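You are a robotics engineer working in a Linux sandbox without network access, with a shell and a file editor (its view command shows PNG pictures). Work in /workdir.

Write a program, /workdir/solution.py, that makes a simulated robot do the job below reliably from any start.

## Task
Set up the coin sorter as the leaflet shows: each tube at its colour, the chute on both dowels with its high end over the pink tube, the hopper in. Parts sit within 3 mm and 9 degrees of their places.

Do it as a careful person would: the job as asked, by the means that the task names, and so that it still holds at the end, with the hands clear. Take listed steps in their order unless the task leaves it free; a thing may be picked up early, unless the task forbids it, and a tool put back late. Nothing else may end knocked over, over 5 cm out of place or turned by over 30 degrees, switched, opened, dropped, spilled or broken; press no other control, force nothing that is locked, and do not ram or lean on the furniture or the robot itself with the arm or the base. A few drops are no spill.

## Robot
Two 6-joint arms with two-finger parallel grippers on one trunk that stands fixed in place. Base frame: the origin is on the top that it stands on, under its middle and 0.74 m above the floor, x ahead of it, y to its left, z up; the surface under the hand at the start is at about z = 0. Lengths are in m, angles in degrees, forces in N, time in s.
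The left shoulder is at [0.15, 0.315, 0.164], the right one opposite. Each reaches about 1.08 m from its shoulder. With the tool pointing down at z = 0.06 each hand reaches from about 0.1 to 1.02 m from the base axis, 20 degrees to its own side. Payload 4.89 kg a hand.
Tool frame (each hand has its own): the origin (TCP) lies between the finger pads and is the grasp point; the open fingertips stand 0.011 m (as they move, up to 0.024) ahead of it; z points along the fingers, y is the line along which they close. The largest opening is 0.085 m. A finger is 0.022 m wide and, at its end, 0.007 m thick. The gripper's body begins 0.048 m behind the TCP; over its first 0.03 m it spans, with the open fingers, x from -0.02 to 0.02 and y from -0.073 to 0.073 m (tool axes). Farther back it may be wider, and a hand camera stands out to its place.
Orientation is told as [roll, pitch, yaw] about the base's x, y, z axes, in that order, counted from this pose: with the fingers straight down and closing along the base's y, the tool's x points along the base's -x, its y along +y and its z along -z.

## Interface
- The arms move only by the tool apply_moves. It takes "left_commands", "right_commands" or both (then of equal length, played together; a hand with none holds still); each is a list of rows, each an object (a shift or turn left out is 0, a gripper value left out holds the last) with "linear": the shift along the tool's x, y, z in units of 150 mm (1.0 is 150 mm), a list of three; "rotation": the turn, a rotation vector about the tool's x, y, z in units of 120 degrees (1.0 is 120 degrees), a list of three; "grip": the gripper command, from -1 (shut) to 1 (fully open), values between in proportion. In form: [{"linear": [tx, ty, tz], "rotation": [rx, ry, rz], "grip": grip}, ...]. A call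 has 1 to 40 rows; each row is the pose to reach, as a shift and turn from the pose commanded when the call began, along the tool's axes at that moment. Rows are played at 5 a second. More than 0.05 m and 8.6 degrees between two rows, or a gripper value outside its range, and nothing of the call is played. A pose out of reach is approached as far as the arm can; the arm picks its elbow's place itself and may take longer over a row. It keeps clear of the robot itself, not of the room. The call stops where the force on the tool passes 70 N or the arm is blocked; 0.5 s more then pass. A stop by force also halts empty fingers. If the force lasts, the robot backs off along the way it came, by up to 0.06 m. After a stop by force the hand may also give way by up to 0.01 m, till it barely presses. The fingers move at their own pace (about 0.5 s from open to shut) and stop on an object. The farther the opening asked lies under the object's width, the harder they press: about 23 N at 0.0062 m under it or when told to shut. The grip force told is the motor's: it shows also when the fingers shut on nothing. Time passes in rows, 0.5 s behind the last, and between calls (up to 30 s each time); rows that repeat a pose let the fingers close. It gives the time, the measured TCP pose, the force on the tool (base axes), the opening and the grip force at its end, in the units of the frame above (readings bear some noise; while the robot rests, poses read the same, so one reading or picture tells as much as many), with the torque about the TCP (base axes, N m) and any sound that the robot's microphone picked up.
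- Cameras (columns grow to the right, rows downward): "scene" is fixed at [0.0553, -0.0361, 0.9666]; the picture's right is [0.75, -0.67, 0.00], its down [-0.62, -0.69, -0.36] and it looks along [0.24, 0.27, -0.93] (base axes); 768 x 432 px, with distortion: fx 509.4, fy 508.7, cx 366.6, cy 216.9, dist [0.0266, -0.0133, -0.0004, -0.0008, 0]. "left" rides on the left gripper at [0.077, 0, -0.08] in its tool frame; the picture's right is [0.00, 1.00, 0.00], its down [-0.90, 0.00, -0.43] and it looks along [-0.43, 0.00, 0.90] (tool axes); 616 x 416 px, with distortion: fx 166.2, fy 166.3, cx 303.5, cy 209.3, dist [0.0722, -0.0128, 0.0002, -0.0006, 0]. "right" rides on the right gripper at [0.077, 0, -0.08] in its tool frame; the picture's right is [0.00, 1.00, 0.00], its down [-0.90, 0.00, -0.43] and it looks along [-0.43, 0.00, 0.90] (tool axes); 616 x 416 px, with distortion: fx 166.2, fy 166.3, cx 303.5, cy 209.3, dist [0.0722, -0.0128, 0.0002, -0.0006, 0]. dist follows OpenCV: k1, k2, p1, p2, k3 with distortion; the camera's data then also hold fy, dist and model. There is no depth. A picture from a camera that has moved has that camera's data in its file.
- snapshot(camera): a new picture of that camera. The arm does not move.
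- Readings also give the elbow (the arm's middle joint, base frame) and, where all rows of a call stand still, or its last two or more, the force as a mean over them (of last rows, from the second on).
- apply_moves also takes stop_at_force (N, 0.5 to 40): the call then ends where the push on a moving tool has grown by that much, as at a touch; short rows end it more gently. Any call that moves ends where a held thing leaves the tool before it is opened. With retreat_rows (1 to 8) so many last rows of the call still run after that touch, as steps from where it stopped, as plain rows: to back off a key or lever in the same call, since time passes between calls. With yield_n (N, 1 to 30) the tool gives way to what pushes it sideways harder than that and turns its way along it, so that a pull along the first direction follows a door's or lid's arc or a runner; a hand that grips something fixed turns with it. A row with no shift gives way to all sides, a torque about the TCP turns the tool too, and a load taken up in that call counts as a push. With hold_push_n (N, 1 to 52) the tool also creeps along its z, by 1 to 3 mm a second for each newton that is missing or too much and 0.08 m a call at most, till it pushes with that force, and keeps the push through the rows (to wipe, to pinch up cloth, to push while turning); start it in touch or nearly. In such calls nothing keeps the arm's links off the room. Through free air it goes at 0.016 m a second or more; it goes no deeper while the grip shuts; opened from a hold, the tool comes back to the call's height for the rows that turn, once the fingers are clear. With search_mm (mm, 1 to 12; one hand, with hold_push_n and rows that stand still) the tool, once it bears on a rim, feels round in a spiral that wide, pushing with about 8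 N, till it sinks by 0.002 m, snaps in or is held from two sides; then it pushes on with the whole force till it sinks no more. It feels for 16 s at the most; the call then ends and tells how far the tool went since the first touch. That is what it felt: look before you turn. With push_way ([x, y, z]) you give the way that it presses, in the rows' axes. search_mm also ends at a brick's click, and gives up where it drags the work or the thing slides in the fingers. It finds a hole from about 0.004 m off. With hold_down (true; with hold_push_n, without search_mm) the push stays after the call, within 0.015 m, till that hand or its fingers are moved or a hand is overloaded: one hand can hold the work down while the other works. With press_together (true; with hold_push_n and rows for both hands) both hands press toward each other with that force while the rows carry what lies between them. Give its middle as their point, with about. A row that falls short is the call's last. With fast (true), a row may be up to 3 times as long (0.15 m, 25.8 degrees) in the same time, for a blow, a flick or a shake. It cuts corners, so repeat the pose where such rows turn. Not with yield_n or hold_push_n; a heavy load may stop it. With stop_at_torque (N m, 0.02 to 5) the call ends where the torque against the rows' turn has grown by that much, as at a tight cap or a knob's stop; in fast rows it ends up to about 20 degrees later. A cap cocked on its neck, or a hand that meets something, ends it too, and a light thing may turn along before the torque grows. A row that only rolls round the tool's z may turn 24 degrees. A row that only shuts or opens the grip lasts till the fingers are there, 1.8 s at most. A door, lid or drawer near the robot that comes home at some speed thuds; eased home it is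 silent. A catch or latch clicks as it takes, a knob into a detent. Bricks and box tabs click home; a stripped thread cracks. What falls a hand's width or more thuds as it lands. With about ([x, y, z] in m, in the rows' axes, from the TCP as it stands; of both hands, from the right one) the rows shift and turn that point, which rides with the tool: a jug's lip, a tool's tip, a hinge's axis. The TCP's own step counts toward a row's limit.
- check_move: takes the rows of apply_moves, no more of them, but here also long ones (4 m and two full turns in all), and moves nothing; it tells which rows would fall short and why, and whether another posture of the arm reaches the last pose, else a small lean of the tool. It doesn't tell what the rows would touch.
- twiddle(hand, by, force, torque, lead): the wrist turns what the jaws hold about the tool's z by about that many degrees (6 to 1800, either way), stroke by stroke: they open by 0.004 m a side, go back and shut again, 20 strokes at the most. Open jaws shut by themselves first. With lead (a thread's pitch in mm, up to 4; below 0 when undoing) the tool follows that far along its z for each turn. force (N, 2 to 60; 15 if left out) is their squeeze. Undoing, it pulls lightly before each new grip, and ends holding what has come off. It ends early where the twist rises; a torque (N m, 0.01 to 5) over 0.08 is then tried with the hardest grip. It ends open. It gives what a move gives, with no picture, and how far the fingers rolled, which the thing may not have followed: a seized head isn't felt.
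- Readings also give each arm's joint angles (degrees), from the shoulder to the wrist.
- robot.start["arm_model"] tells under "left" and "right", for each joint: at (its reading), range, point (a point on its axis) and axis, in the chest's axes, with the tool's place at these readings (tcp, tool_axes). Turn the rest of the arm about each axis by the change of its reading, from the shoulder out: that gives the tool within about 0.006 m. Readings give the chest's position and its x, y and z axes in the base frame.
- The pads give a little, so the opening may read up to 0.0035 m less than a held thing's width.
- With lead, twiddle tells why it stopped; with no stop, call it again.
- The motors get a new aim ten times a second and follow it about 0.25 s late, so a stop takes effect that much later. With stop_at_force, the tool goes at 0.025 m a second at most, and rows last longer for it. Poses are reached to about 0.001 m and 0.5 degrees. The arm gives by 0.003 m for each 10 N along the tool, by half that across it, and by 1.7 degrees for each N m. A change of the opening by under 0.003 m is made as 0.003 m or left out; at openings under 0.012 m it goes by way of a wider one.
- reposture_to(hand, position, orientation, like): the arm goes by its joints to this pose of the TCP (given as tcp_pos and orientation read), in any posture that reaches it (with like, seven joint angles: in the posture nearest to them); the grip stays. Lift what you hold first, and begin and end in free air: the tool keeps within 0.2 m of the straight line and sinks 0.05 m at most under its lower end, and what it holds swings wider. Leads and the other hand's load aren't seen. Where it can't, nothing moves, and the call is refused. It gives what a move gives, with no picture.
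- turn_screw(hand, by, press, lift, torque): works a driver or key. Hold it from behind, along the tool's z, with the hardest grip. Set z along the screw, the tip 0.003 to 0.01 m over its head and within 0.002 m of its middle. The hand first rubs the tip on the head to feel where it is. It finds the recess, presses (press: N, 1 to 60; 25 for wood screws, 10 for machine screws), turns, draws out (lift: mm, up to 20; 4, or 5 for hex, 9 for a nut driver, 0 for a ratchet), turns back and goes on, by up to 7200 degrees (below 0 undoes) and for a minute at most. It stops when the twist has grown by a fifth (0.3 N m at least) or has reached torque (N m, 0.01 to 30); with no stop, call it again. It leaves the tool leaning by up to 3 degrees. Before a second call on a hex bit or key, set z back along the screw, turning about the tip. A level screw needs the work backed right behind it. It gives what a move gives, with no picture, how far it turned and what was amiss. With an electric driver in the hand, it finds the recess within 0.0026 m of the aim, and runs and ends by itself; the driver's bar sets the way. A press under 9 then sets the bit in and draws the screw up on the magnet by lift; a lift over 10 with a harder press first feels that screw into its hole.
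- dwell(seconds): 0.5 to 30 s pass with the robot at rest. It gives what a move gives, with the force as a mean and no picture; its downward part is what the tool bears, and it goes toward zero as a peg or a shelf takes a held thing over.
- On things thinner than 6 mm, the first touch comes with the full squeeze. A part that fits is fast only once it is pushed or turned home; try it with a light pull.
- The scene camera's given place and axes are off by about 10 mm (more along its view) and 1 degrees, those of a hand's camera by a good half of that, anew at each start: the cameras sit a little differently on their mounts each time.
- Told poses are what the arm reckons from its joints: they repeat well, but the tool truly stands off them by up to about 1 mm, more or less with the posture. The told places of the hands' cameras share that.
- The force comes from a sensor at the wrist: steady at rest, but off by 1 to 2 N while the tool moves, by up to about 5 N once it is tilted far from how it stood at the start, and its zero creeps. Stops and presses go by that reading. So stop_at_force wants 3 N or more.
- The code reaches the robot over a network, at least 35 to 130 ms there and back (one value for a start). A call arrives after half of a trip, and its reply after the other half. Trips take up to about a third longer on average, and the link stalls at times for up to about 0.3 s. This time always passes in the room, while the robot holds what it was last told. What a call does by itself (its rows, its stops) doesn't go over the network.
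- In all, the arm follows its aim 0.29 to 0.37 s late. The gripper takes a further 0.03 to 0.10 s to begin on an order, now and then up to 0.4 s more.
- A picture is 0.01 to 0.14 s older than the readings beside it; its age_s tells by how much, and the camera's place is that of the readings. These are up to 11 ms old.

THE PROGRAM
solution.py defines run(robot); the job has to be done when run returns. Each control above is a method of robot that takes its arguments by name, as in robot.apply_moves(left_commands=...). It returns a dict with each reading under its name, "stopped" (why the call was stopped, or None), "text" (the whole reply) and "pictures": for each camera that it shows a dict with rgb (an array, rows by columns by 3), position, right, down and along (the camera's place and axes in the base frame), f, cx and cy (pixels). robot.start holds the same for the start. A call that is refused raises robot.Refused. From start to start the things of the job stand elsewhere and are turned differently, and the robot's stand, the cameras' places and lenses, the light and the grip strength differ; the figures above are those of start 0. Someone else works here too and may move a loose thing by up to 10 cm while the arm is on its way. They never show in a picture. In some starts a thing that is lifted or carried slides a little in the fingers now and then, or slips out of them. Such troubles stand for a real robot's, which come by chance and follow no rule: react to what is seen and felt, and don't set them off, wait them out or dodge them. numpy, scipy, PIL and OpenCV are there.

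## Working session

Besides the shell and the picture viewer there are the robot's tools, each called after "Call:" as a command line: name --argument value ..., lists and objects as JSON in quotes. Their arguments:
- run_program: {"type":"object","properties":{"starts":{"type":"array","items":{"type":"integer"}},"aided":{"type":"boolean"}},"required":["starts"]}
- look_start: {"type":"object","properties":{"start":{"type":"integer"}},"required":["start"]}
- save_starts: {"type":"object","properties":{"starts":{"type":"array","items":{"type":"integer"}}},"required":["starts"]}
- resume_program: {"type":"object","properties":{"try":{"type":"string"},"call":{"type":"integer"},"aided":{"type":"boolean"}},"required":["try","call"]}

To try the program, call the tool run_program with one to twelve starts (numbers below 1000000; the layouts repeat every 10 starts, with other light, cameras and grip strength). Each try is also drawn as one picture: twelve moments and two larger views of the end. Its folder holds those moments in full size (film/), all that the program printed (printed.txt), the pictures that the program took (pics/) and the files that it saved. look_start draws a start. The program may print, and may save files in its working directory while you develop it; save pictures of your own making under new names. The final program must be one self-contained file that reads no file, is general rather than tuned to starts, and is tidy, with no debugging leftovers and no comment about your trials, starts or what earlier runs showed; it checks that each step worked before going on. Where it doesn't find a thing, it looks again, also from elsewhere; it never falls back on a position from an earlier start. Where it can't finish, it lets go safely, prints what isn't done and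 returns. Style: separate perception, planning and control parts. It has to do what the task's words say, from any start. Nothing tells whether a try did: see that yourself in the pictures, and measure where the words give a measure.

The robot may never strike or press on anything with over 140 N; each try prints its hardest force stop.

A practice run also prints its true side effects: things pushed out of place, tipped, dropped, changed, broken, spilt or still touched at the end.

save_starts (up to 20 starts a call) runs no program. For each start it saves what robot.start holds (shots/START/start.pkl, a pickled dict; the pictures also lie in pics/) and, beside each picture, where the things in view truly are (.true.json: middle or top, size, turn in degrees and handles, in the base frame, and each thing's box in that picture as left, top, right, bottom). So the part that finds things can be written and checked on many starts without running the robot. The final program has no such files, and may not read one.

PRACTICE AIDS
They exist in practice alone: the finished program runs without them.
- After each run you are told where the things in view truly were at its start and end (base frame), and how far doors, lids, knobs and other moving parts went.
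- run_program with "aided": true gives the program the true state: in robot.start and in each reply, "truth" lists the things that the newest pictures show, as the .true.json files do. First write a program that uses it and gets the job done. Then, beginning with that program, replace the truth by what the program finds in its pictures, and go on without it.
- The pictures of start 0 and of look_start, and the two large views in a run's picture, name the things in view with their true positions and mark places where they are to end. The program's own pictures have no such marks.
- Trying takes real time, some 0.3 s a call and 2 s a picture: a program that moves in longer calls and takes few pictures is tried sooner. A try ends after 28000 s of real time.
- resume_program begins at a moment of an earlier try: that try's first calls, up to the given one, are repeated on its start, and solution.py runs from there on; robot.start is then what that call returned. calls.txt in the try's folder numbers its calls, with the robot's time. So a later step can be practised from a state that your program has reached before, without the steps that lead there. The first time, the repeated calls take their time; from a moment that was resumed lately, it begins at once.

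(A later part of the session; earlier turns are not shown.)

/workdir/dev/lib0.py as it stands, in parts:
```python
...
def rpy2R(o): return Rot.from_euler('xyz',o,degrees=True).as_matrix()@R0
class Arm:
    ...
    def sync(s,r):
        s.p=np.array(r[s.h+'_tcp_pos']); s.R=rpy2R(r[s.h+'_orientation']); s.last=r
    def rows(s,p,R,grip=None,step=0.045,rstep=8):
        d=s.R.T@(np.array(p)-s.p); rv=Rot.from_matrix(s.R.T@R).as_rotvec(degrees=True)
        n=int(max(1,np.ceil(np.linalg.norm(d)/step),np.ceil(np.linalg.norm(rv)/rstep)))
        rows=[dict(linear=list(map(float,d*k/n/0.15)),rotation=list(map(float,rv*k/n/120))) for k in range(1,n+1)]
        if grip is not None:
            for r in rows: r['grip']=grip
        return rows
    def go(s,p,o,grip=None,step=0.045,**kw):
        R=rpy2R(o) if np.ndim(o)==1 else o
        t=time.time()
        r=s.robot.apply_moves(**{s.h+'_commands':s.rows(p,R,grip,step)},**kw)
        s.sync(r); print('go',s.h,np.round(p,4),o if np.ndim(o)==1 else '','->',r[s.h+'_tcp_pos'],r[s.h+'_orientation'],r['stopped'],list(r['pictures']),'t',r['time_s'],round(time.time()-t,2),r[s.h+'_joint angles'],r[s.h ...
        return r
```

Call:
run_program --starts '[0]' --aided true

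```text
start 0: the program crashed; ended at 6 s after 4 calls; force stops 0; side effects: none; picture: runs/003_start0/film.png
truly, at the start (base frame, m): sorter base middle [0.382, 0.192, 0.051], turned -104.0 degrees; pink coin tube middle [0.245, 0.122, 0.035], turned 95.0 degrees; yellow coin tube middle [0.165, 0.107, 0.03], turned -1.0 degrees; green coin tube middle [0.079, 0.132, 0.03], turned 46.0 degrees; blue coin tube middle [0.147, 0.179, 0.03], turned 100.0 degrees; purple coin tube middle [0.241, 0.176, 0.035], turned 95.0 degrees; coin chute middle [0.292, 0.414, 0.046], turned 176.0 degrees; bottle-top hopper middle [0.266, -0.107, 0.028], turned 90.0 degrees; coin sorter leaflet middle [0.588, 0.13, 0.133], turned -94.0 degrees; pink plug middle [0.352, -0.152, 0.006], turned -90.0 degrees; tube holder middle [0.245, 0.122, 0.007], turned -85.0 degrees; pink plug middle [0.352, -0.248, 0.006], turned -90.0 degrees; pink lead middle [0.249, -0.2, 0.003]; yellow plug middle [0.352, -0.292, 0.006], turned -90.0 degrees
truly, at the end (base frame, m): sorter base middle [0.382, 0.192, 0.051], turned -104.0 degrees; pink coin tube middle [0.245, 0.122, 0.035], turned 95.0 degrees; yellow coin tube middle [0.165, 0.107, 0.03], turned -1.0 degrees; green coin tube middle [0.079, 0.132, 0.03], turned 46.0 degrees; blue coin tube middle [0.147, 0.179, 0.03], turned 100.0 degrees; purple coin tube middle [0.241, 0.176, 0.035], turned 95.0 degrees; coin chute middle [0.292, 0.414, 0.046], turned 176.0 degrees; bottle-top hopper middle [0.266, -0.107, 0.028], turned 90.0 degrees; coin sorter leaflet middle [0.588, 0.13, 0.133], turned -94.0 degrees; pink plug middle [0.352, -0.152, 0.006], turned -90.0 degrees; tube holder middle [0.245, 0.122,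 0.007], turned -85.0 degrees; pink plug middle [0.352, -0.248, 0.006], turned -90.0 degrees; pink lead middle [0.249, -0.2, 0.003]
['Refused', 'start']
go right [0.4  0.   0.35] [0, 0, 0] -> [0.3998, -0.0004, 0.3503] [0.0, -0.2, 0.1] None [] t 1.3 0.62 [36.6, 4.1, 0.0, 85.3, 89.5, 90.1, 36.5] [0.1, 0.3, -0.4] 0.0851
time_s: 1.3
left_tcp_pos: [0.3554, 0.4962, 0.256]
left_orientation: [0.0, 0.0, 0.0]
left_contact_force: [-0.1, -0.1, 0.2]
left_ft_torque: [0.01, -0.02, 0.0]
left_gripper_width: 0.0851
left_grasp_force: 0.1
left_joint angles: [-40.5, -30.7, 0.0, 125.3, 94.6, 90.0, -40.6]
left_elbow: [-0.0999, 0.2739, 0.5301]
right_tcp_pos: [0.3998, -0.0004, 0.3503]
right_orientation: [0.0, -0.2, 0.1]
right_contact_force: [0.1, 0.3, -0.4]
right_ft_torque: [-0.05, 0.01, 0.01]
right_gripper_width: 0.0851
right_grasp_force: 0.1
right_joint angles: [36.6, 4.1, 0.0, 85.3, 89.5, 90.1, 36.5]
right_elbow: [0.0797, -0.3959, 0.588]
right joints allow a turn about the tool's z of: [130.0, -210.0]
chest position: [0.0001, 0.0001, 0.164]
chest axes: [[1.0, 0.0, 0.0], [0.0, 1.0, 0.0], [0.0, 0.0, 1.0]]
go left [0.3  0.75 0.35] [0, 0, 40] -> [0.3, 0.7498, 0.3498] [-0.4, 0.1, 40.0] None [] t 3.4 0.95 [-73.3, -14.4, 0.0, 101.9, 87.3, 89.7, -33.3] [-0.4, 0.3, -0.4] 0.0851
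go left [0.   0.8  0.35] [0, 0, 90] -> [-0.0004, 0.7999, 0.3516] [0.0, -0.6, 89.8] None [] t 5.5 0.91 [-119.6, -18.3, 0.0, 104.6, 86.8, 89.7, -29.7] [-0.1, 0.3, -0.3] 0.0851
Traceback (most recent call last):
  File "solution.py", line 32, in run
    snap('scene','scene')
    ~~~~^^^^^^^^^^^^^^^^^
  File "solution.py", line 28, in snap
    t=time.time(); r=robot.snapshot(camera=c); print(tag,time.time()-t,list(r.keys()),r['time_s']); log.append((tag,r))
                                                                                      ~^^^^^^^^^^
KeyError: 'time_s'
```

```bash
cd /workdir; sed -i "s/list(r.keys()),r\['time_s'\])/list(r.keys()),r['text'])/" solution.py; ls -R runs/003_start0 | head -30; cat runs/003_start0/calls.txt
```

```text
runs/003_start0:
calls.txt
film
film.png
pics
printed.txt
solution.py

runs/003_start0/film:
00_0s.png
01_0s.png
02_6s.png
03_6s.png
04_6s.png
05_6s.png
06_6s.png
07_6s.png
08_6s.png
09_6s.png
10_6s.png
11_6s.png

runs/003_start0/pics:
000_left.json
000_left.png
000_right.json
000_right.png
000_scene.json
000_scene.png
005_scene.json
1 1.3 s apply_moves
2 3.4 s apply_moves
3 5.5 s apply_moves
4 5.6 s snapshot
```

Call:
run_program --starts '[0]' --aided true

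```text
start 0: the program ran to its end; ended at 29 s after 34 calls; force stops 0; side effects: none; picture: runs/004_start0/film.png
truly, at the start (base frame, m): sorter base middle [0.382, 0.192, 0.051], turned -104.0 degrees; pink coin tube middle [0.245, 0.122, 0.035], turned 95.0 degrees; yellow coin tube middle [0.165, 0.107, 0.03], turned -1.0 degrees; green coin tube middle [0.079, 0.132, 0.03], turned 46.0 degrees; blue coin tube middle [0.147, 0.179, 0.03], turned 100.0 degrees; purple coin tube middle [0.241, 0.176, 0.035], turned 95.0 degrees; coin chute middle [0.292, 0.414, 0.046], turned 176.0 degrees; bottle-top hopper middle [0.266, -0.107, 0.028], turned 90.0 degrees; coin sorter leaflet middle [0.588, 0.13, 0.133], turned -94.0 degrees; pink plug middle [0.352, -0.152, 0.006], turned -90.0 degrees; tube holder middle [0.245, 0.122, 0.007], turned -85.0 degrees; pink plug middle [0.352, -0.248, 0.006], turned -90.0 degrees; pink lead middle [0.249, -0.2, 0.003]; yellow plug middle [0.352, -0.292, 0.006], turned -90.0 degrees
truly, at the end (base frame, m): sorter base middle [0.382, 0.192, 0.051], turned -104.0 degrees; pink coin tube middle [0.245, 0.122, 0.035], turned 95.0 degrees; yellow coin tube middle [0.165, 0.107, 0.03], turned -1.0 degrees; green coin tube middle [0.079, 0.132, 0.03], turned 46.0 degrees; blue coin tube middle [0.147, 0.179, 0.03], turned 100.0 degrees; purple coin tube middle [0.241, 0.176, 0.035], turned 95.0 degrees; coin chute middle [0.292, 0.414, 0.046], turned 176.0 degrees; tube holder middle [0.245, 0.122, 0.007], turned -85.0 degrees; coin sorter leaflet middle [0.588, 0.13, 0.133], turned -94.0 degrees
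.15] [0, 0, 0] -> [0.4007, 0.1901, 0.1499] [-0.3, 0.2, -0.2] None [] t 14.3 0.66 [49.8, 31.1, 0.0, 79.1, 109.9, 90.1, 50.0] [0.3, -0.2, -0.1] 0.0851
base0 0.6300830841064453 ['stopped', 'text', 'taken', 'truth', 'pictures'] taken
go right [0.4  0.19 0.14] [0, 0, -14] -> [0.4002, 0.1903, 0.1401] [0.1, 0.1, -13.8] None [] t 15.5 0.5 [49.8, 31.4, 0.0, 80.3, 111.8, 89.9, 63.6] [-0.2, -0.2, 0.2] 0.0851
base1 0.5730340480804443 ['stopped', 'text', 'taken', 'truth', 'pictures'] taken
go right [0.33 0.15 0.12] [0, 0, 0] -> [0.3301, 0.15, 0.1204] [0.3, -0.1, -0.1] None [] t 16.6 0.55 [52.3, 24.0, 0.0, 95.1, 119.4, 89.9, 52.4] [0.0, -0.3, -0.2] 0.0851
tubes0 0.7817037105560303 ['stopped', 'text', 'taken', 'truth', 'pictures'] taken
go right [0.2  0.13 0.1 ] [0, 0, 0] -> [0.1998, 0.1304, 0.0999] [-0.1, 0.1, -0.1] None [] t 18.0 0.57 [62.1, 18.1, 0.0, 107.0, 125.0, 89.9, 62.2] [-0.4, -0.4, -0.6] 0.0851
tubes1 0.5842568874359131 ['stopped', 'text', 'taken', 'truth', 'pictures'] taken
go right [ 0.28  -0.107  0.09 ] [0, 0, 0] -> [0.2795, -0.1067, 0.0904] [0.1, 0.1, -0.1] None [] t 20.0 0.8 [34.4, -5.4, 0.0, 135.9, 130.5, 89.8, 34.5] [-0.5, 0.3, -0.3] 0.0851
hop 0.607736349105835 ['stopped', 'text', 'taken', 'truth', 'pictures'] taken
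go right [0.28 0.1  0.2 ] [0, 0, 0] -> [0.2791, 0.1006, 0.1988] [-0.3, 0.0, -0.1] None [] t 21.9 0.93 [53.5, 11.3, 0.0, 99.5, 110.6, 90.2, 53.6] [-0.5, -1.0, -0.9] 0.0851
go right [0.3  0.41 0.13] [0, 0, 86] -> [0.297, 0.3702, 0.14] [0.2, 0.1, 75.2] None [] t 24.6 1.46 [63.9, 50.1, 0.0, 48.0, 97.9, 89.8, -11.3] [-0.2, -0.4, -0.4] 0.0851
chute0 0.6327147483825684 ['stopped', 'text', 'taken', 'truth', 'pictures'] taken
go right [0.3  0.36 0.13] [0, 0, 86] -> [0.2999, 0.3595, 0.1298] [-0.2, -0.1, 86.1] None [] t 25.8 0.53 [63.5, 48.6, 0.0, 52.1, 100.9, 90.2, -22.6] [-0.6, 0.4, -0.5] 0.0851
chute1 0.6257815361022949 ['stopped', 'text', 'taken', 'truth', 'pictures'] taken
go right [0.38 0.43 0.13] [0, 0, 86] -> [0.3753, 0.4247, 0.1306] [-0.3, -0.3, 86.1] None [] t 27.2 0.63 [61.0, 74.7, 0.0, 1.2, 76.3, 90.1, -25.0] [-0.2, -0.6, -0.2] 0.0851
chute2 0.7814962863922119 ['stopped', 'text', 'taken', 'truth', 'pictures'] taken
go right [0.3  0.25 0.25] [0, 0, 40] -> [0.3449, 0.3556, 0.1777] [-0.1, -0.3, 67.5] None [] t 28.6 0.69 [60.5, 49.4, 0.0, 43.7, 93.4, 90.1, -6.9] [-0.5, -0.1, 0.0] 0.0851
ov 0.577244758605957 ['stopped', 'text', 'taken', 'truth', 'pictures'] taken
scene2 0.7030825614929199 ['stopped', 'text', 'taken', 'truth', 'pictures'] taken
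```

```bash
cd /workdir; ls runs/004_start0 runs/004_start0/pics; grep -n "^go" runs/004_start0/printed.txt | head -20; python3 - <<'E'
import pickle,cv2,numpy as np
log=pickle.load(open('runs/004_start0/log.pkl','rb'))
for t,r in log:
    for c,p in r['pictures'].items():
        im=p['rgb'][...,::-1]
        if c!='scene': im=im[::-1,::-1]
        cv2.imwrite(f'dev/e_{t}.png',cv2.resize(im,None,fx=2.4,fy=2.4,interpolation=cv2.INTER_CUBIC))
print({k:v for k,v in log[1][1].items() if k not in('pictures','truth')})
E
```

```text
runs/004_start0:
calls.txt
film
film.png
log.pkl
pics
printed.txt
solution.py

runs/004_start0/pics:
000_left.json
000_left.png
000_right.json
000_right.png
000_scene.json
000_scene.png
005_scene.json
005_scene.png
007_right.json
007_right.png
009_right.json
009_right.png
011_right.json
011_right.png
014_right.json
014_right.png
016_right.json
016_right.png
018_right.json
018_right.png
020_right.json
020_right.png
023_right.json
023_right.png
025_right.json
025_right.png
027_right.json
027_right.png
031_right.json
031_right.png
033_right.json
033_right.png
036_right.json
036_right.png
038_right.json
038_right.png
039_scene.json
039_scene.png
2:go right [0.4  0.   0.35] [0, 0, 0] -> [0.3999, -0.0004, 0.3504] [0.0, -0.2, 0.1] None [] t 1.3 0.6 [36.6, 4.1, 0.0, 85.2, 89.5, 90.1, 36.5] [0.3, -0.1, -0.1] 0.0851
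23:go left [0.3  0.75 0.35] [0, 0, 40] -> [0.3001, 0.7508, 0.3496] [-0.1, 0.1, 40.0] None [] t 3.4 0.9 [-73.1, -14.3, 0.0, 101.9, 87.5, 90.0, -33.1] [-0.6, 0.2, -0.3] 0.0851
24:go left [0.   0.8  0.35] [0, 0, 90] -> [-0.0004, 0.7995, 0.3503] [-0.4, -0.3, 90.0] None [] t 5.5 0.92 [-119.7, -18.1, 0.0, 104.5, 86.5, 89.6, -29.7] [-0.2, 0.2, -0.5] 0.0851
26:go right [0.46 0.13 0.3 ] [0, -25, 0] -> [0.4601, 0.13, 0.2988] [0.0, -24.6, 0.0] None [] t 7.1 0.68 [49.1, 18.1, 0.0, 83.3, 118.1, 108.4, 46.4] [-1.2, -1.0, 1.9] 0.0851
28:go right [0.46 0.03 0.25] [0, -25, 0] -> [0.46, 0.0296, 0.2508] [0.0, -25.1, 0.1] None [] t 8.4 0.58 [42.1, 8.7, 0.0, 103.4, 131.2, 106.5, 39.3] [-0.8, -0.9, 1.9] 0.0851
30:go right [0.46 0.2  0.25] [0, -25, 0] -> [0.4607, 0.2013, 0.25] [-0.3, -25.1, 0.0] None [] t 10.0 0.67 [53.2, 28.2, 0.0, 76.0, 119.5, 110.1, 50.6] [-0.8, -1.1, 1.2] 0.0851
32:go right [0.44 0.13 0.16] [0, -25, 0] -> [0.4392, 0.1297, 0.1599] [0.1, -25.2, 0.0] None [] t 11.4 0.55 [50.7, 23.5, 0.0, 97.8, 138.0, 109.1, 47.8] [-1.2, -1.2, 2.0] 0.0851
34:go right [0.44 0.03 0.16] [0, -25, 0] -> [0.4401, 0.0295, 0.1595] [0.2, -25.1, 0.0] None [] t 12.8 0.62 [43.5, 13.4, 0.0, 112.7, 145.1, 106.9, 40.6] [-0.7, -0.5, 1.8] 0.0851
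36:go right [0.4  0.19 0.15] [0, 0, 0] -> [0.4007, 0.1901, 0.1499] [-0.3, 0.2, -0.2] None [] t 14.3 0.66 [49.8, 31.1, 0.0, 79.1, 109.9, 90.1, 50.0] [0.3, -0.2, -0.1] 0.0851
38:go right [0.4  0.19 0.14] [0, 0, -14] -> [0.4002, 0.1903, 0.1401] [0.1, 0.1, -13.8] None [] t 15.5 0.5 [49.8, 31.4, 0.0, 80.3, 111.8, 89.9, 63.6] [-0.2, -0.2, 0.2] 0.0851
40:go right [0.33 0.15 0.12] [0, 0, 0] -> [0.3301, 0.15, 0.1204] [0.3, -0.1, -0.1] None [] t 16.6 0.55 [52.3, 24.0, 0.0, 95.1, 119.4, 89.9, 52.4] [0.0, -0.3, -0.2] 0.0851
42:go right [0.2  0.13 0.1 ] [0, 0, 0] -> [0.1998, 0.1304, 0.0999] [-0.1, 0.1, -0.1] None [] t 18.0 0.57 [62.1, 18.1, 0.0, 107.0, 125.0, 89.9, 62.2] [-0.4, -0.4, -0.6] 0.0851
44:go right [ 0.28  -0.107  0.09 ] [0, 0, 0] -> [0.2795, -0.1067, 0.0904] [0.1, 0.1, -0.1] None [] t 20.0 0.8 [34.4, -5.4, 0.0, 135.9, 130.5, 89.8, 34.5] [-0.5, 0.3, -0.3] 0.0851
46:go right [0.28 0.1  0.2 ] [0, 0, 0] -> [0.2791, 0.1006, 0.1988] [-0.3, 0.0, -0.1] None [] t 21.9 0.93 [53.5, 11.3, 0.0, 99.5, 110.6, 90.2, 53.6] [-0.5, -1.0, -0.9] 0.0851
47:go right [0.3  0.41 0.13] [0, 0, 86] -> [0.297, 0.3702, 0.14] [0.2, 0.1, 75.2] None [] t 24.6 1.46 [63.9, 50.1, 0.0, 48.0, 97.9, 89.8, -11.3] [-0.2, -0.4, -0.4] 0.0851
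49:go right [0.3  0.36 0.13] [0, 0, 86] -> [0.2999, 0.3595, 0.1298] [-0.2, -0.1, 86.1] None [] t 25.8 0.53 [63.5, 48.6, 0.0, 52.1, 100.9, 90.2, -22.6] [-0.6, 0.4, -0.5] 0.0851
51:go right [0.38 0.43 0.13] [0, 0, 86] -> [0.3753, 0.4247, 0.1306] [-0.3, -0.3, 86.1] None [] t 27.2 0.63 [61.0, 74.7, 0.0, 1.2, 76.3, 90.1, -25.0] [-0.2, -0.6, -0.2] 0.0851
53:go right [0.3  0.25 0.25] [0, 0, 40] -> [0.3449, 0.3556, 0.1777] [-0.1, -0.3, 67.5] None [] t 28.6 0.69 [60.5, 49.4, 0.0, 43.7, 93.4, 90.1, -6.9] [-0.5, -0.1, 0.0] 0.0851
{'stopped': None, 'text': 'taken', 'taken': ''}
```

View /workdir/dev/e_leaf0.png

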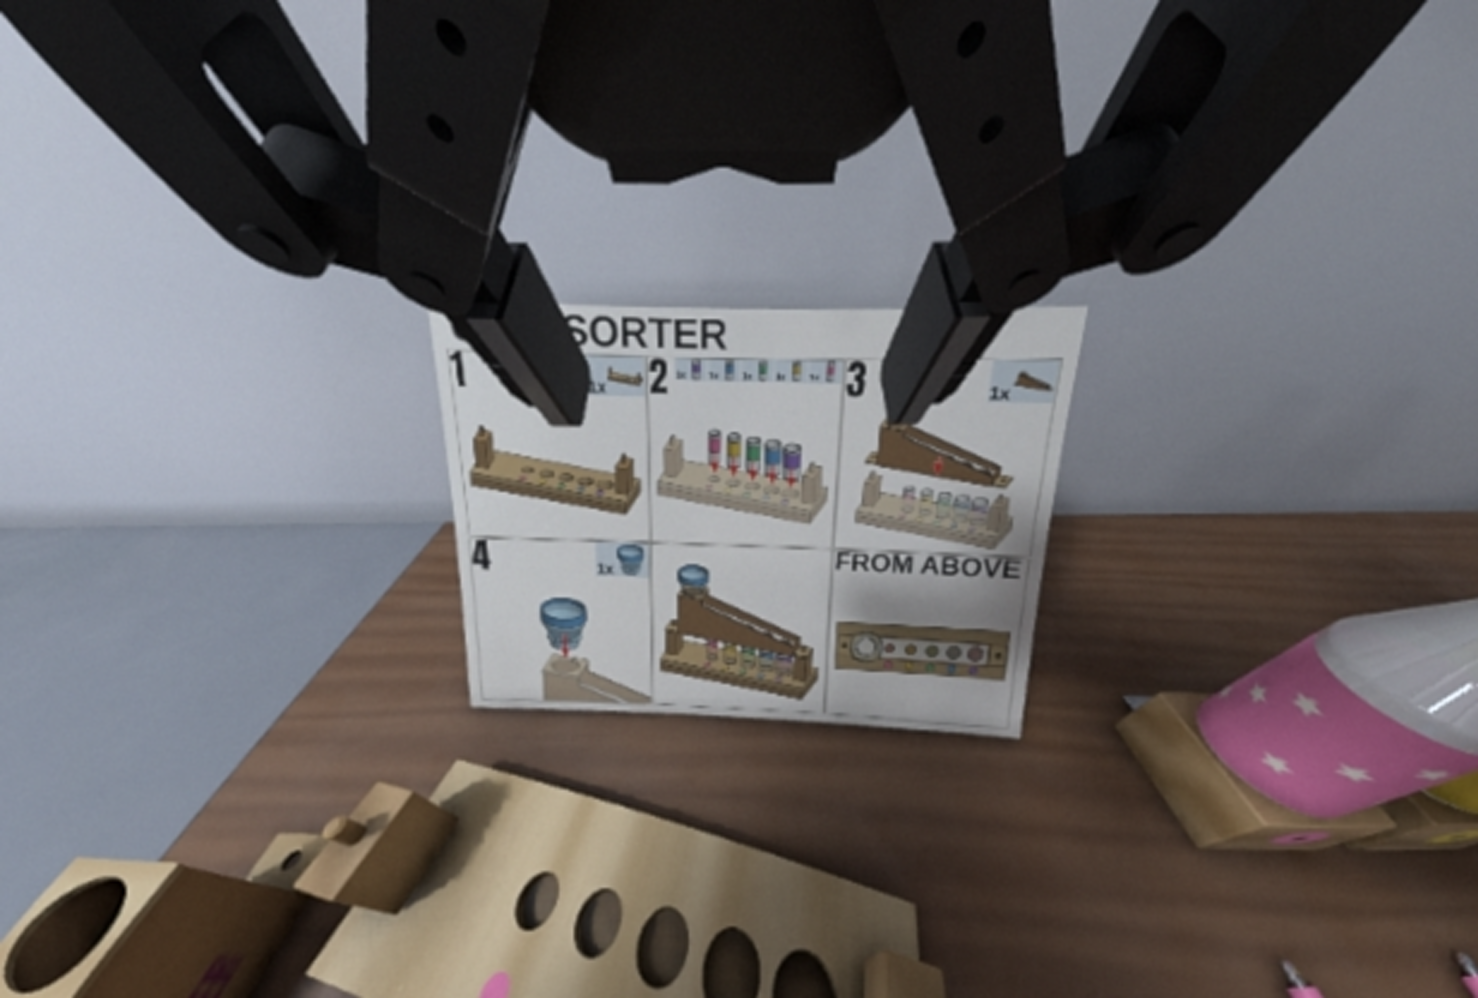

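View /workdir/dev/e_base1.png

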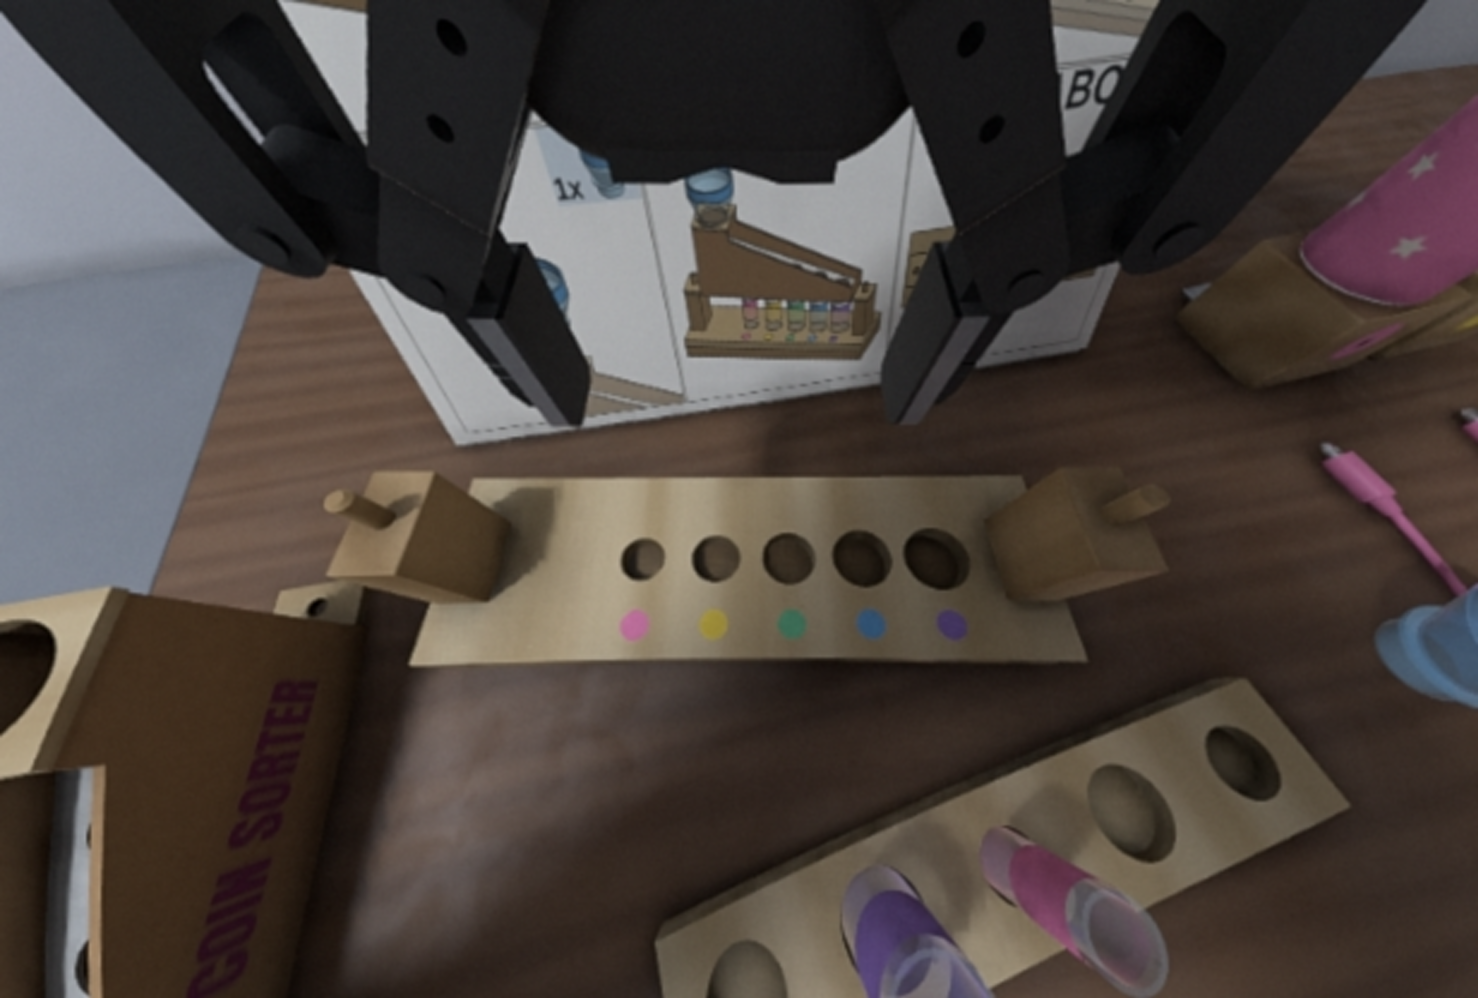

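View /workdir/runs/004_start0/film.png

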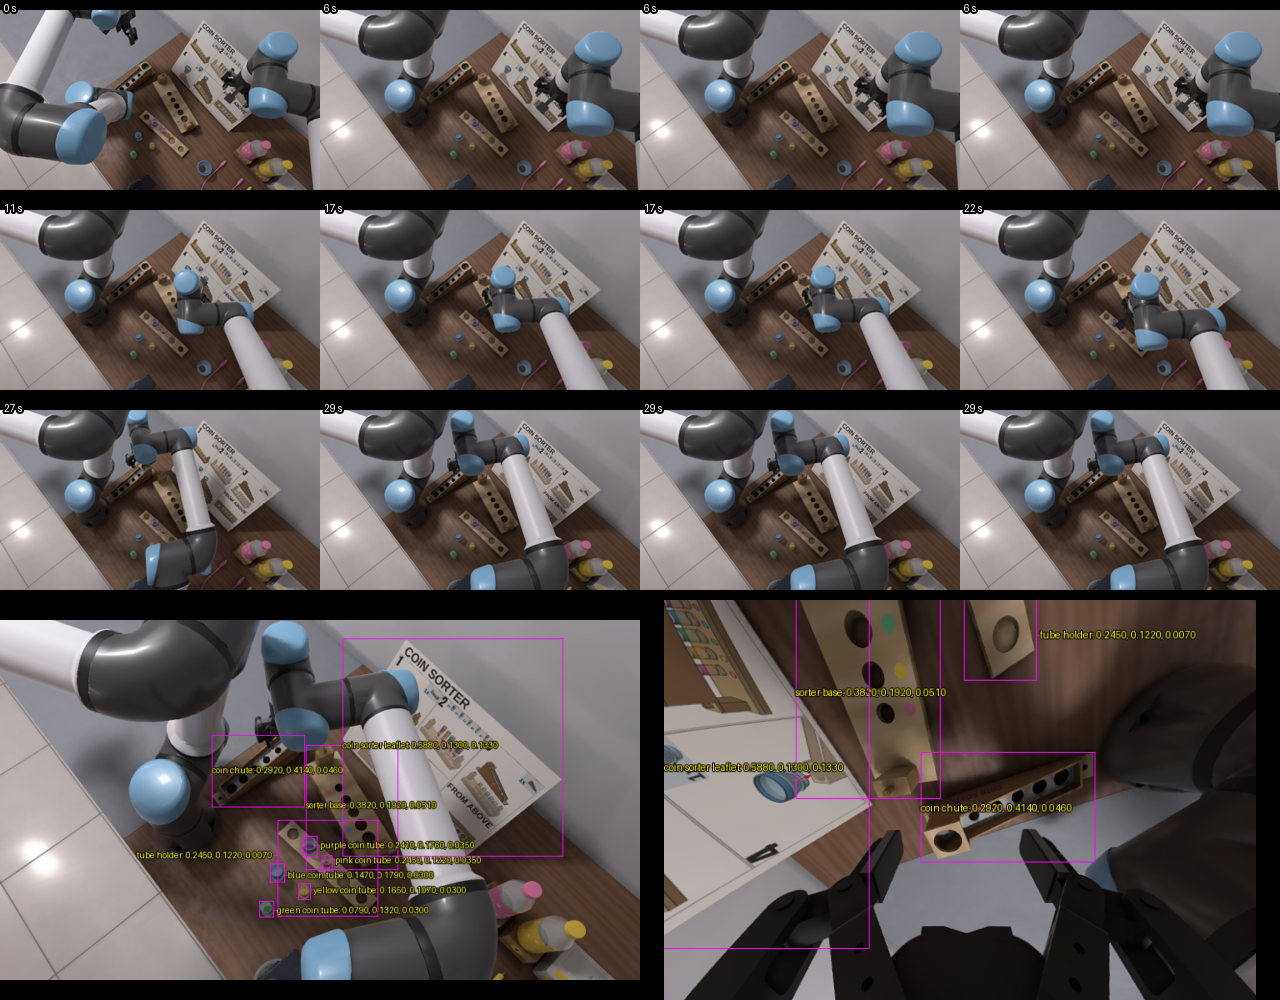

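View /workdir/dev/e_chute1.png

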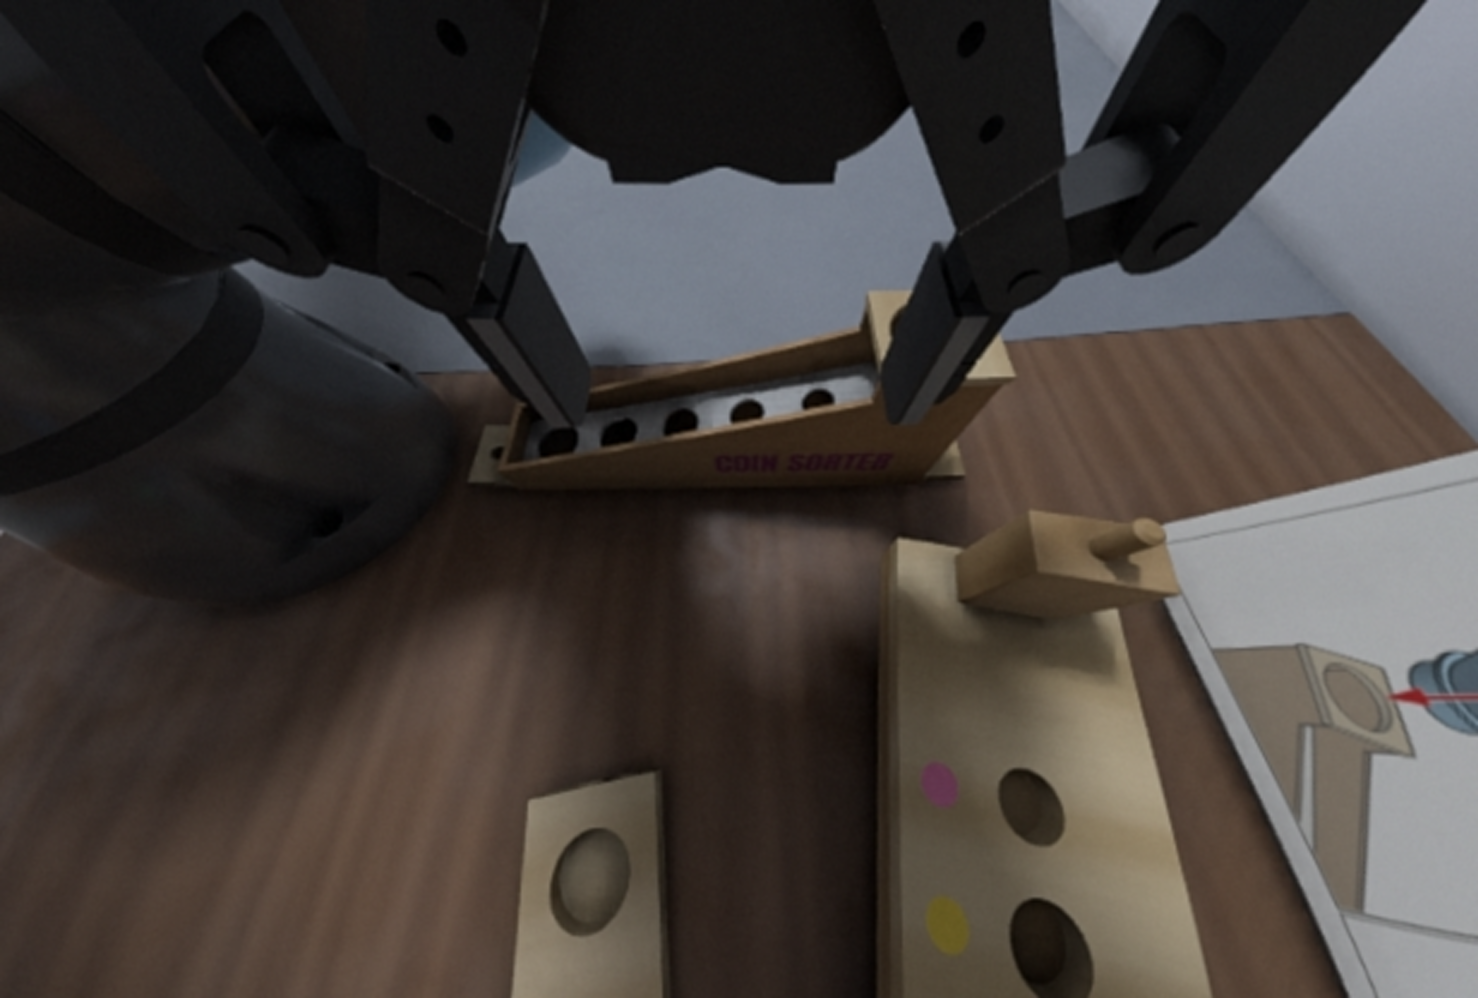

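View /workdir/dev/e_tubes1.png

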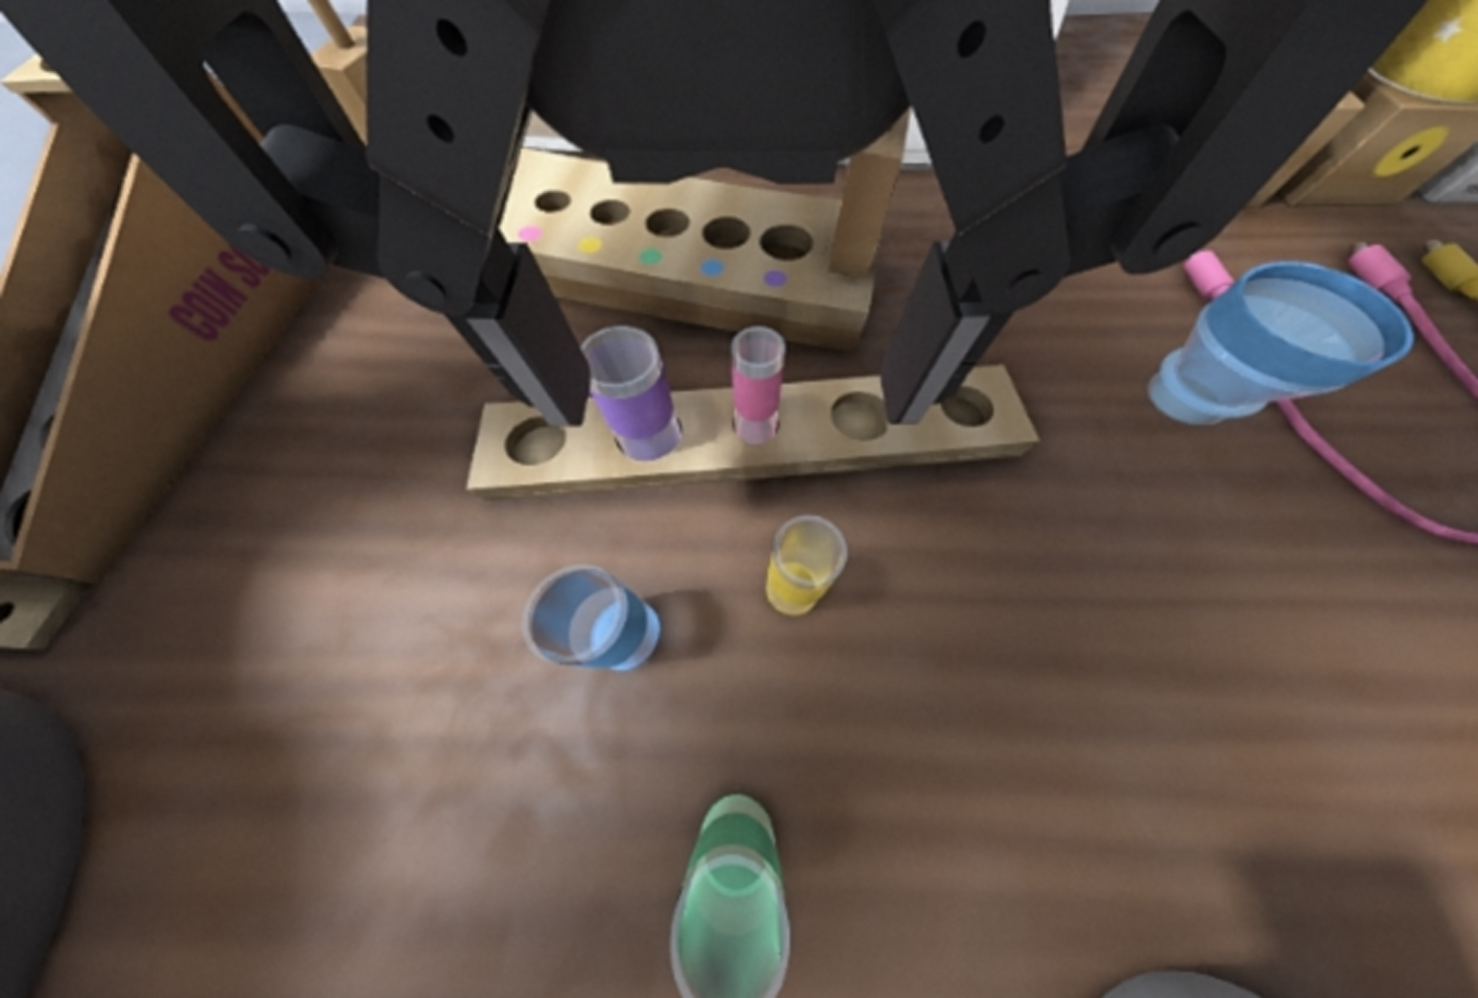

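View /workdir/dev/e_hop.png

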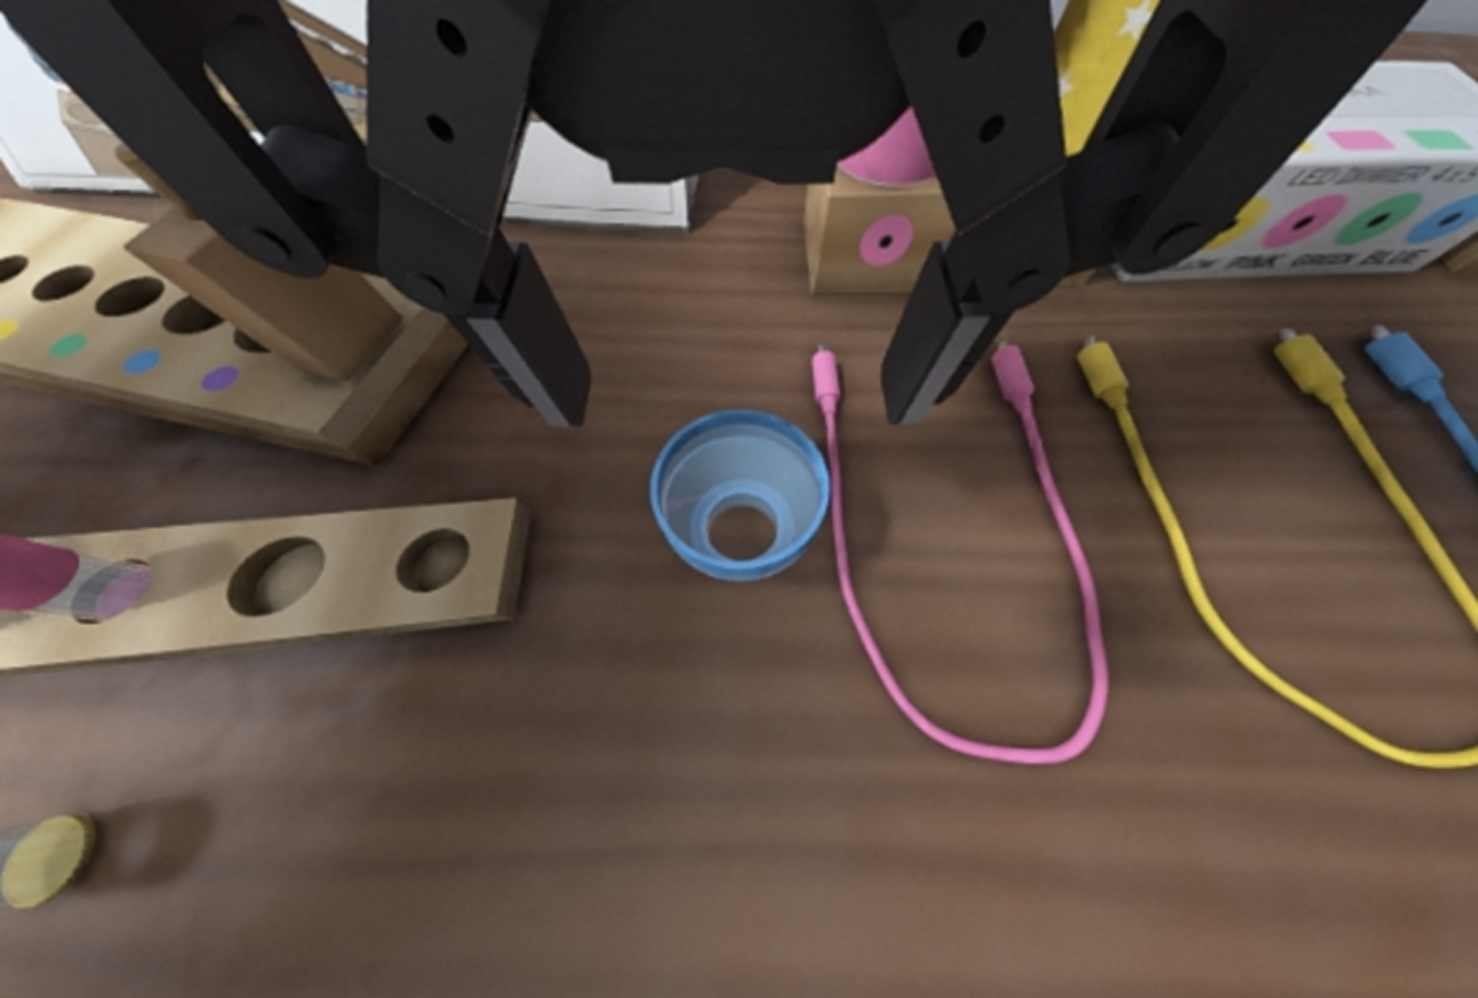

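View /workdir/dev/e_chute2.png

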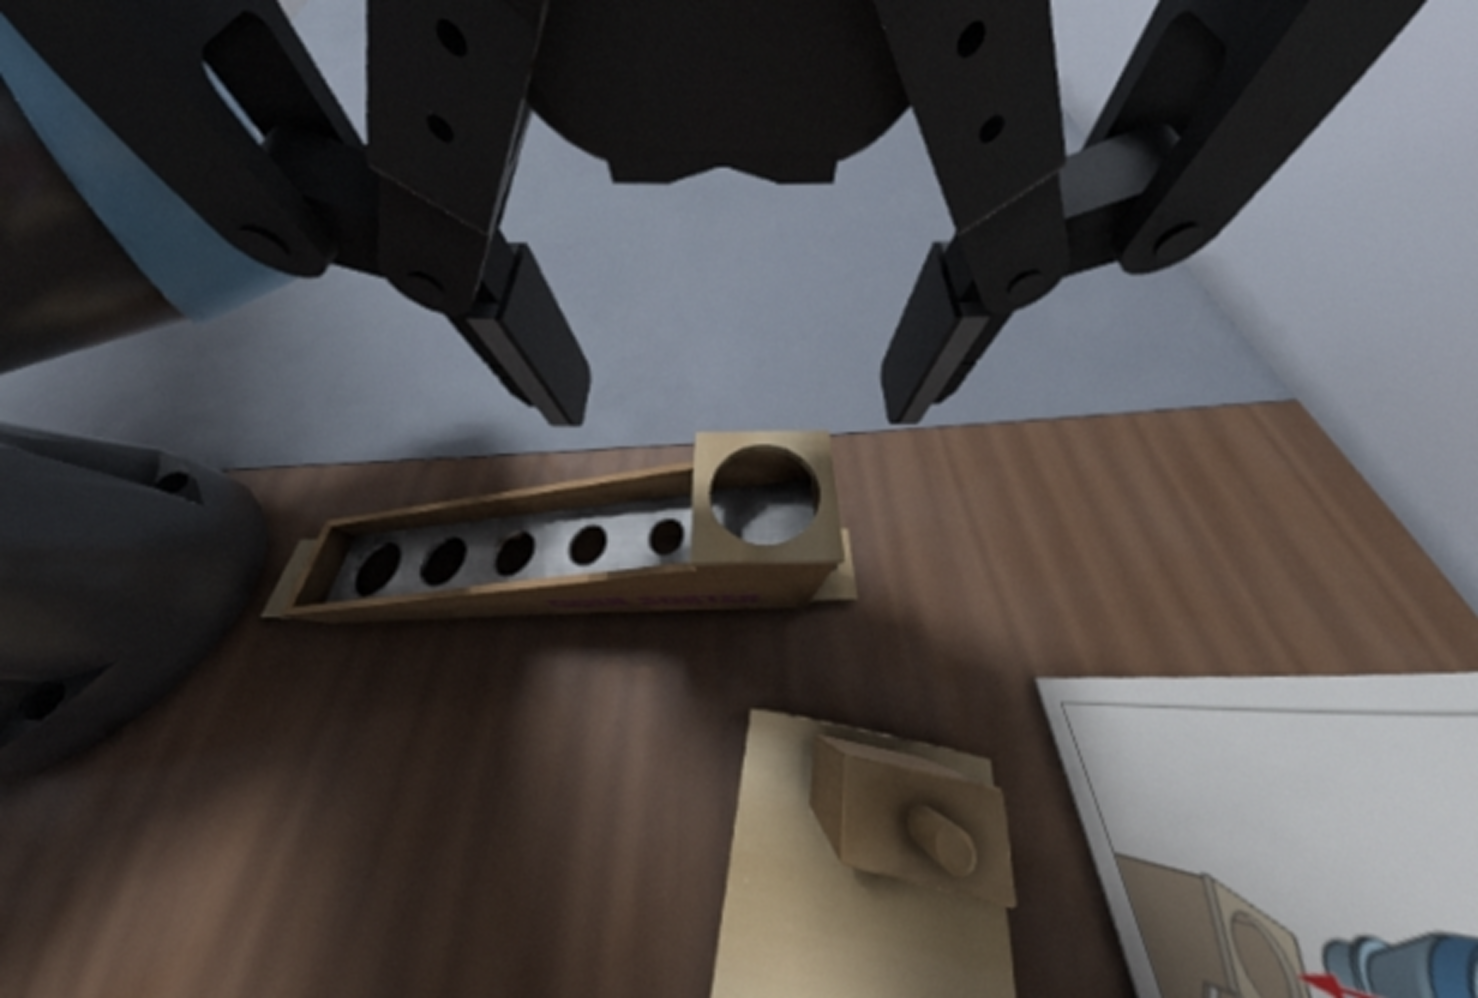

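```bash
cd /workdir; cat dev/lib0.py > solution.py; cat >> solution.py <<'E'
def run(robot):
    L=Arm(robot,'left');R=Arm(robot,'right')
    log=[]
    def snap(c,tag):
        r=robot.snapshot(camera=c); r['read']=(L if c=='left' else R).last; log.append((tag,r))
    r=R.go([0.33,0.0,0.35],[0,0,0])
    for i in range(3):
        r=robot.apply_moves(right_commands=[dict(linear=[0,0,0])]); print('still',r['right_tcp_pos'],r['right_orientation'])
    r=robot.dwell(seconds=1); print('dwell',r['right_tcp_pos'],r['right_orientation'])
    for i in range(4):
        r=robot.apply_moves(right_commands=[dict(linear=[0.0003/0.15,0,0])]); print('small',r['right_tcp_pos'],r['right_orientation'])
    for i in range(4):
        r=robot.apply_moves(right_commands=[dict(linear=[0,(-1)**i*0.3,0])]); print('big',r['right_tcp_pos'],r['right_orientation'])
        r=robot.dwell(seconds=0.5); print('dwell',r['right_tcp_pos'],r['right_orientation'])
    R.sync(r)
    c=robot.check_move(left_commands=[dict(linear=[1.0,-0.5,1.2])]); print(c)
    c=robot.check_move(left_commands=[dict(linear=[0.1,0,0])]); print(c)
    r=L.go([0.3,0.75,0.40],[0,0,40])
    r=L.go([0.0,0.8,0.45],[0,0,100])
    r=L.go([-0.28,0.65,0.45],[0,0,160])
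    snap('scene','scene')
    c=robot.check_move(right_commands=R.rows([0.187,0.476,0.07],rpy2R([0,0,90]))); print(c)
    c=robot.check_move(right_commands=R.rows([0.182,0.384,0.06],rpy2R([0,0,90]))); print(c)
    k=0
    for p,o in [([0.38,0.19,0.2],[0,0,0]),([0.38,0.19,0.14],[0,0,-14]),([0.34,0.19,0.14],[0,-20,-14]),([0.38,0.28,0.14],[0,0,-14]),([0.36,0.10,0.14],[0,0,-14]),([0.37,0.15,0.14],[0,0,76]),([0.39,0.25,0.14],[0,0,76]),([0.40,0.35,0.14],[0,0,76]),([0.37,0.2,0.2],[0,0,150]),([0.36,0.2,0.16],[0,15,160]),([0.37,0.2,0.2],[0,0,40]),([0.38,0.2,0.14],[0,0,-70]),([0.36,0.1,0.14],[0,0,-90])]:
        R.go(p,o); snap('right','base%d'%k); k+=1
    R.go([0.33,0.2,0.2],[0,0,0]); k=0
    for p,o in [([0.29,0.30,0.13],[0,0,86]),([0.29,0.38,0.13],[0,0,86]),([0.29,0.44,0.13],[0,-20,86]),([0.38,0.38,0.14],[0,-20,86]),([0.33,0.41,0.14],[0,0,-4]),([0.33,0.41,0.14],[0,0,176]),([0.26,0.41,0.14],[0,0,176]),([0.33,0.33,0.14],[0,0,130])]:
        if o[2]==176 and k==5: R.go([0.33,0.38,0.15],[0,0,86])
        R.go(p,o); snap('right','chute%d'%k); k+=1
    R.go([0.25,0.15,0.2],[0,0,40]); k=0
    for p,o in [([0.165,0.107,0.11],[0,0,0]),([0.147,0.179,0.11],[0,0,0]),([0.147,0.179,0.11],[0,0,90]),([0.12,0.132,0.10],[0,0,90]),([0.079,0.132,0.10],[0,0,140]),([0.24,0.15,0.10],[0,0,60]),([0.24,0.15,0.10],[0,0,0]),([0.2,0.0,0.08],[0,0,0]),([0.22,-0.107,0.08],[0,0,0]),([0.266,-0.107,0.08],[0,0,0]),([0.32,-0.107,0.08],[0,0,0]),([0.266,-0.107,0.08],[0,0,80])]:
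        R.go(p,o); snap('right','tube%d'%k); k+=1
    pickle.dump(log,open('log.pkl','wb'))
E
python3 - <<'E'
import cv2,numpy as np
ims=[cv2.imread(f'/workdir/shots/{s}/pics/000_left.png') for s in [1,4,6,16,13,15]]
cv2.imwrite('/workdir/dev/a.png',np.vstack([np.hstack(ims[i:i+2]) for i in range(0,6,2)]))
E
```

```text
(no output)
```

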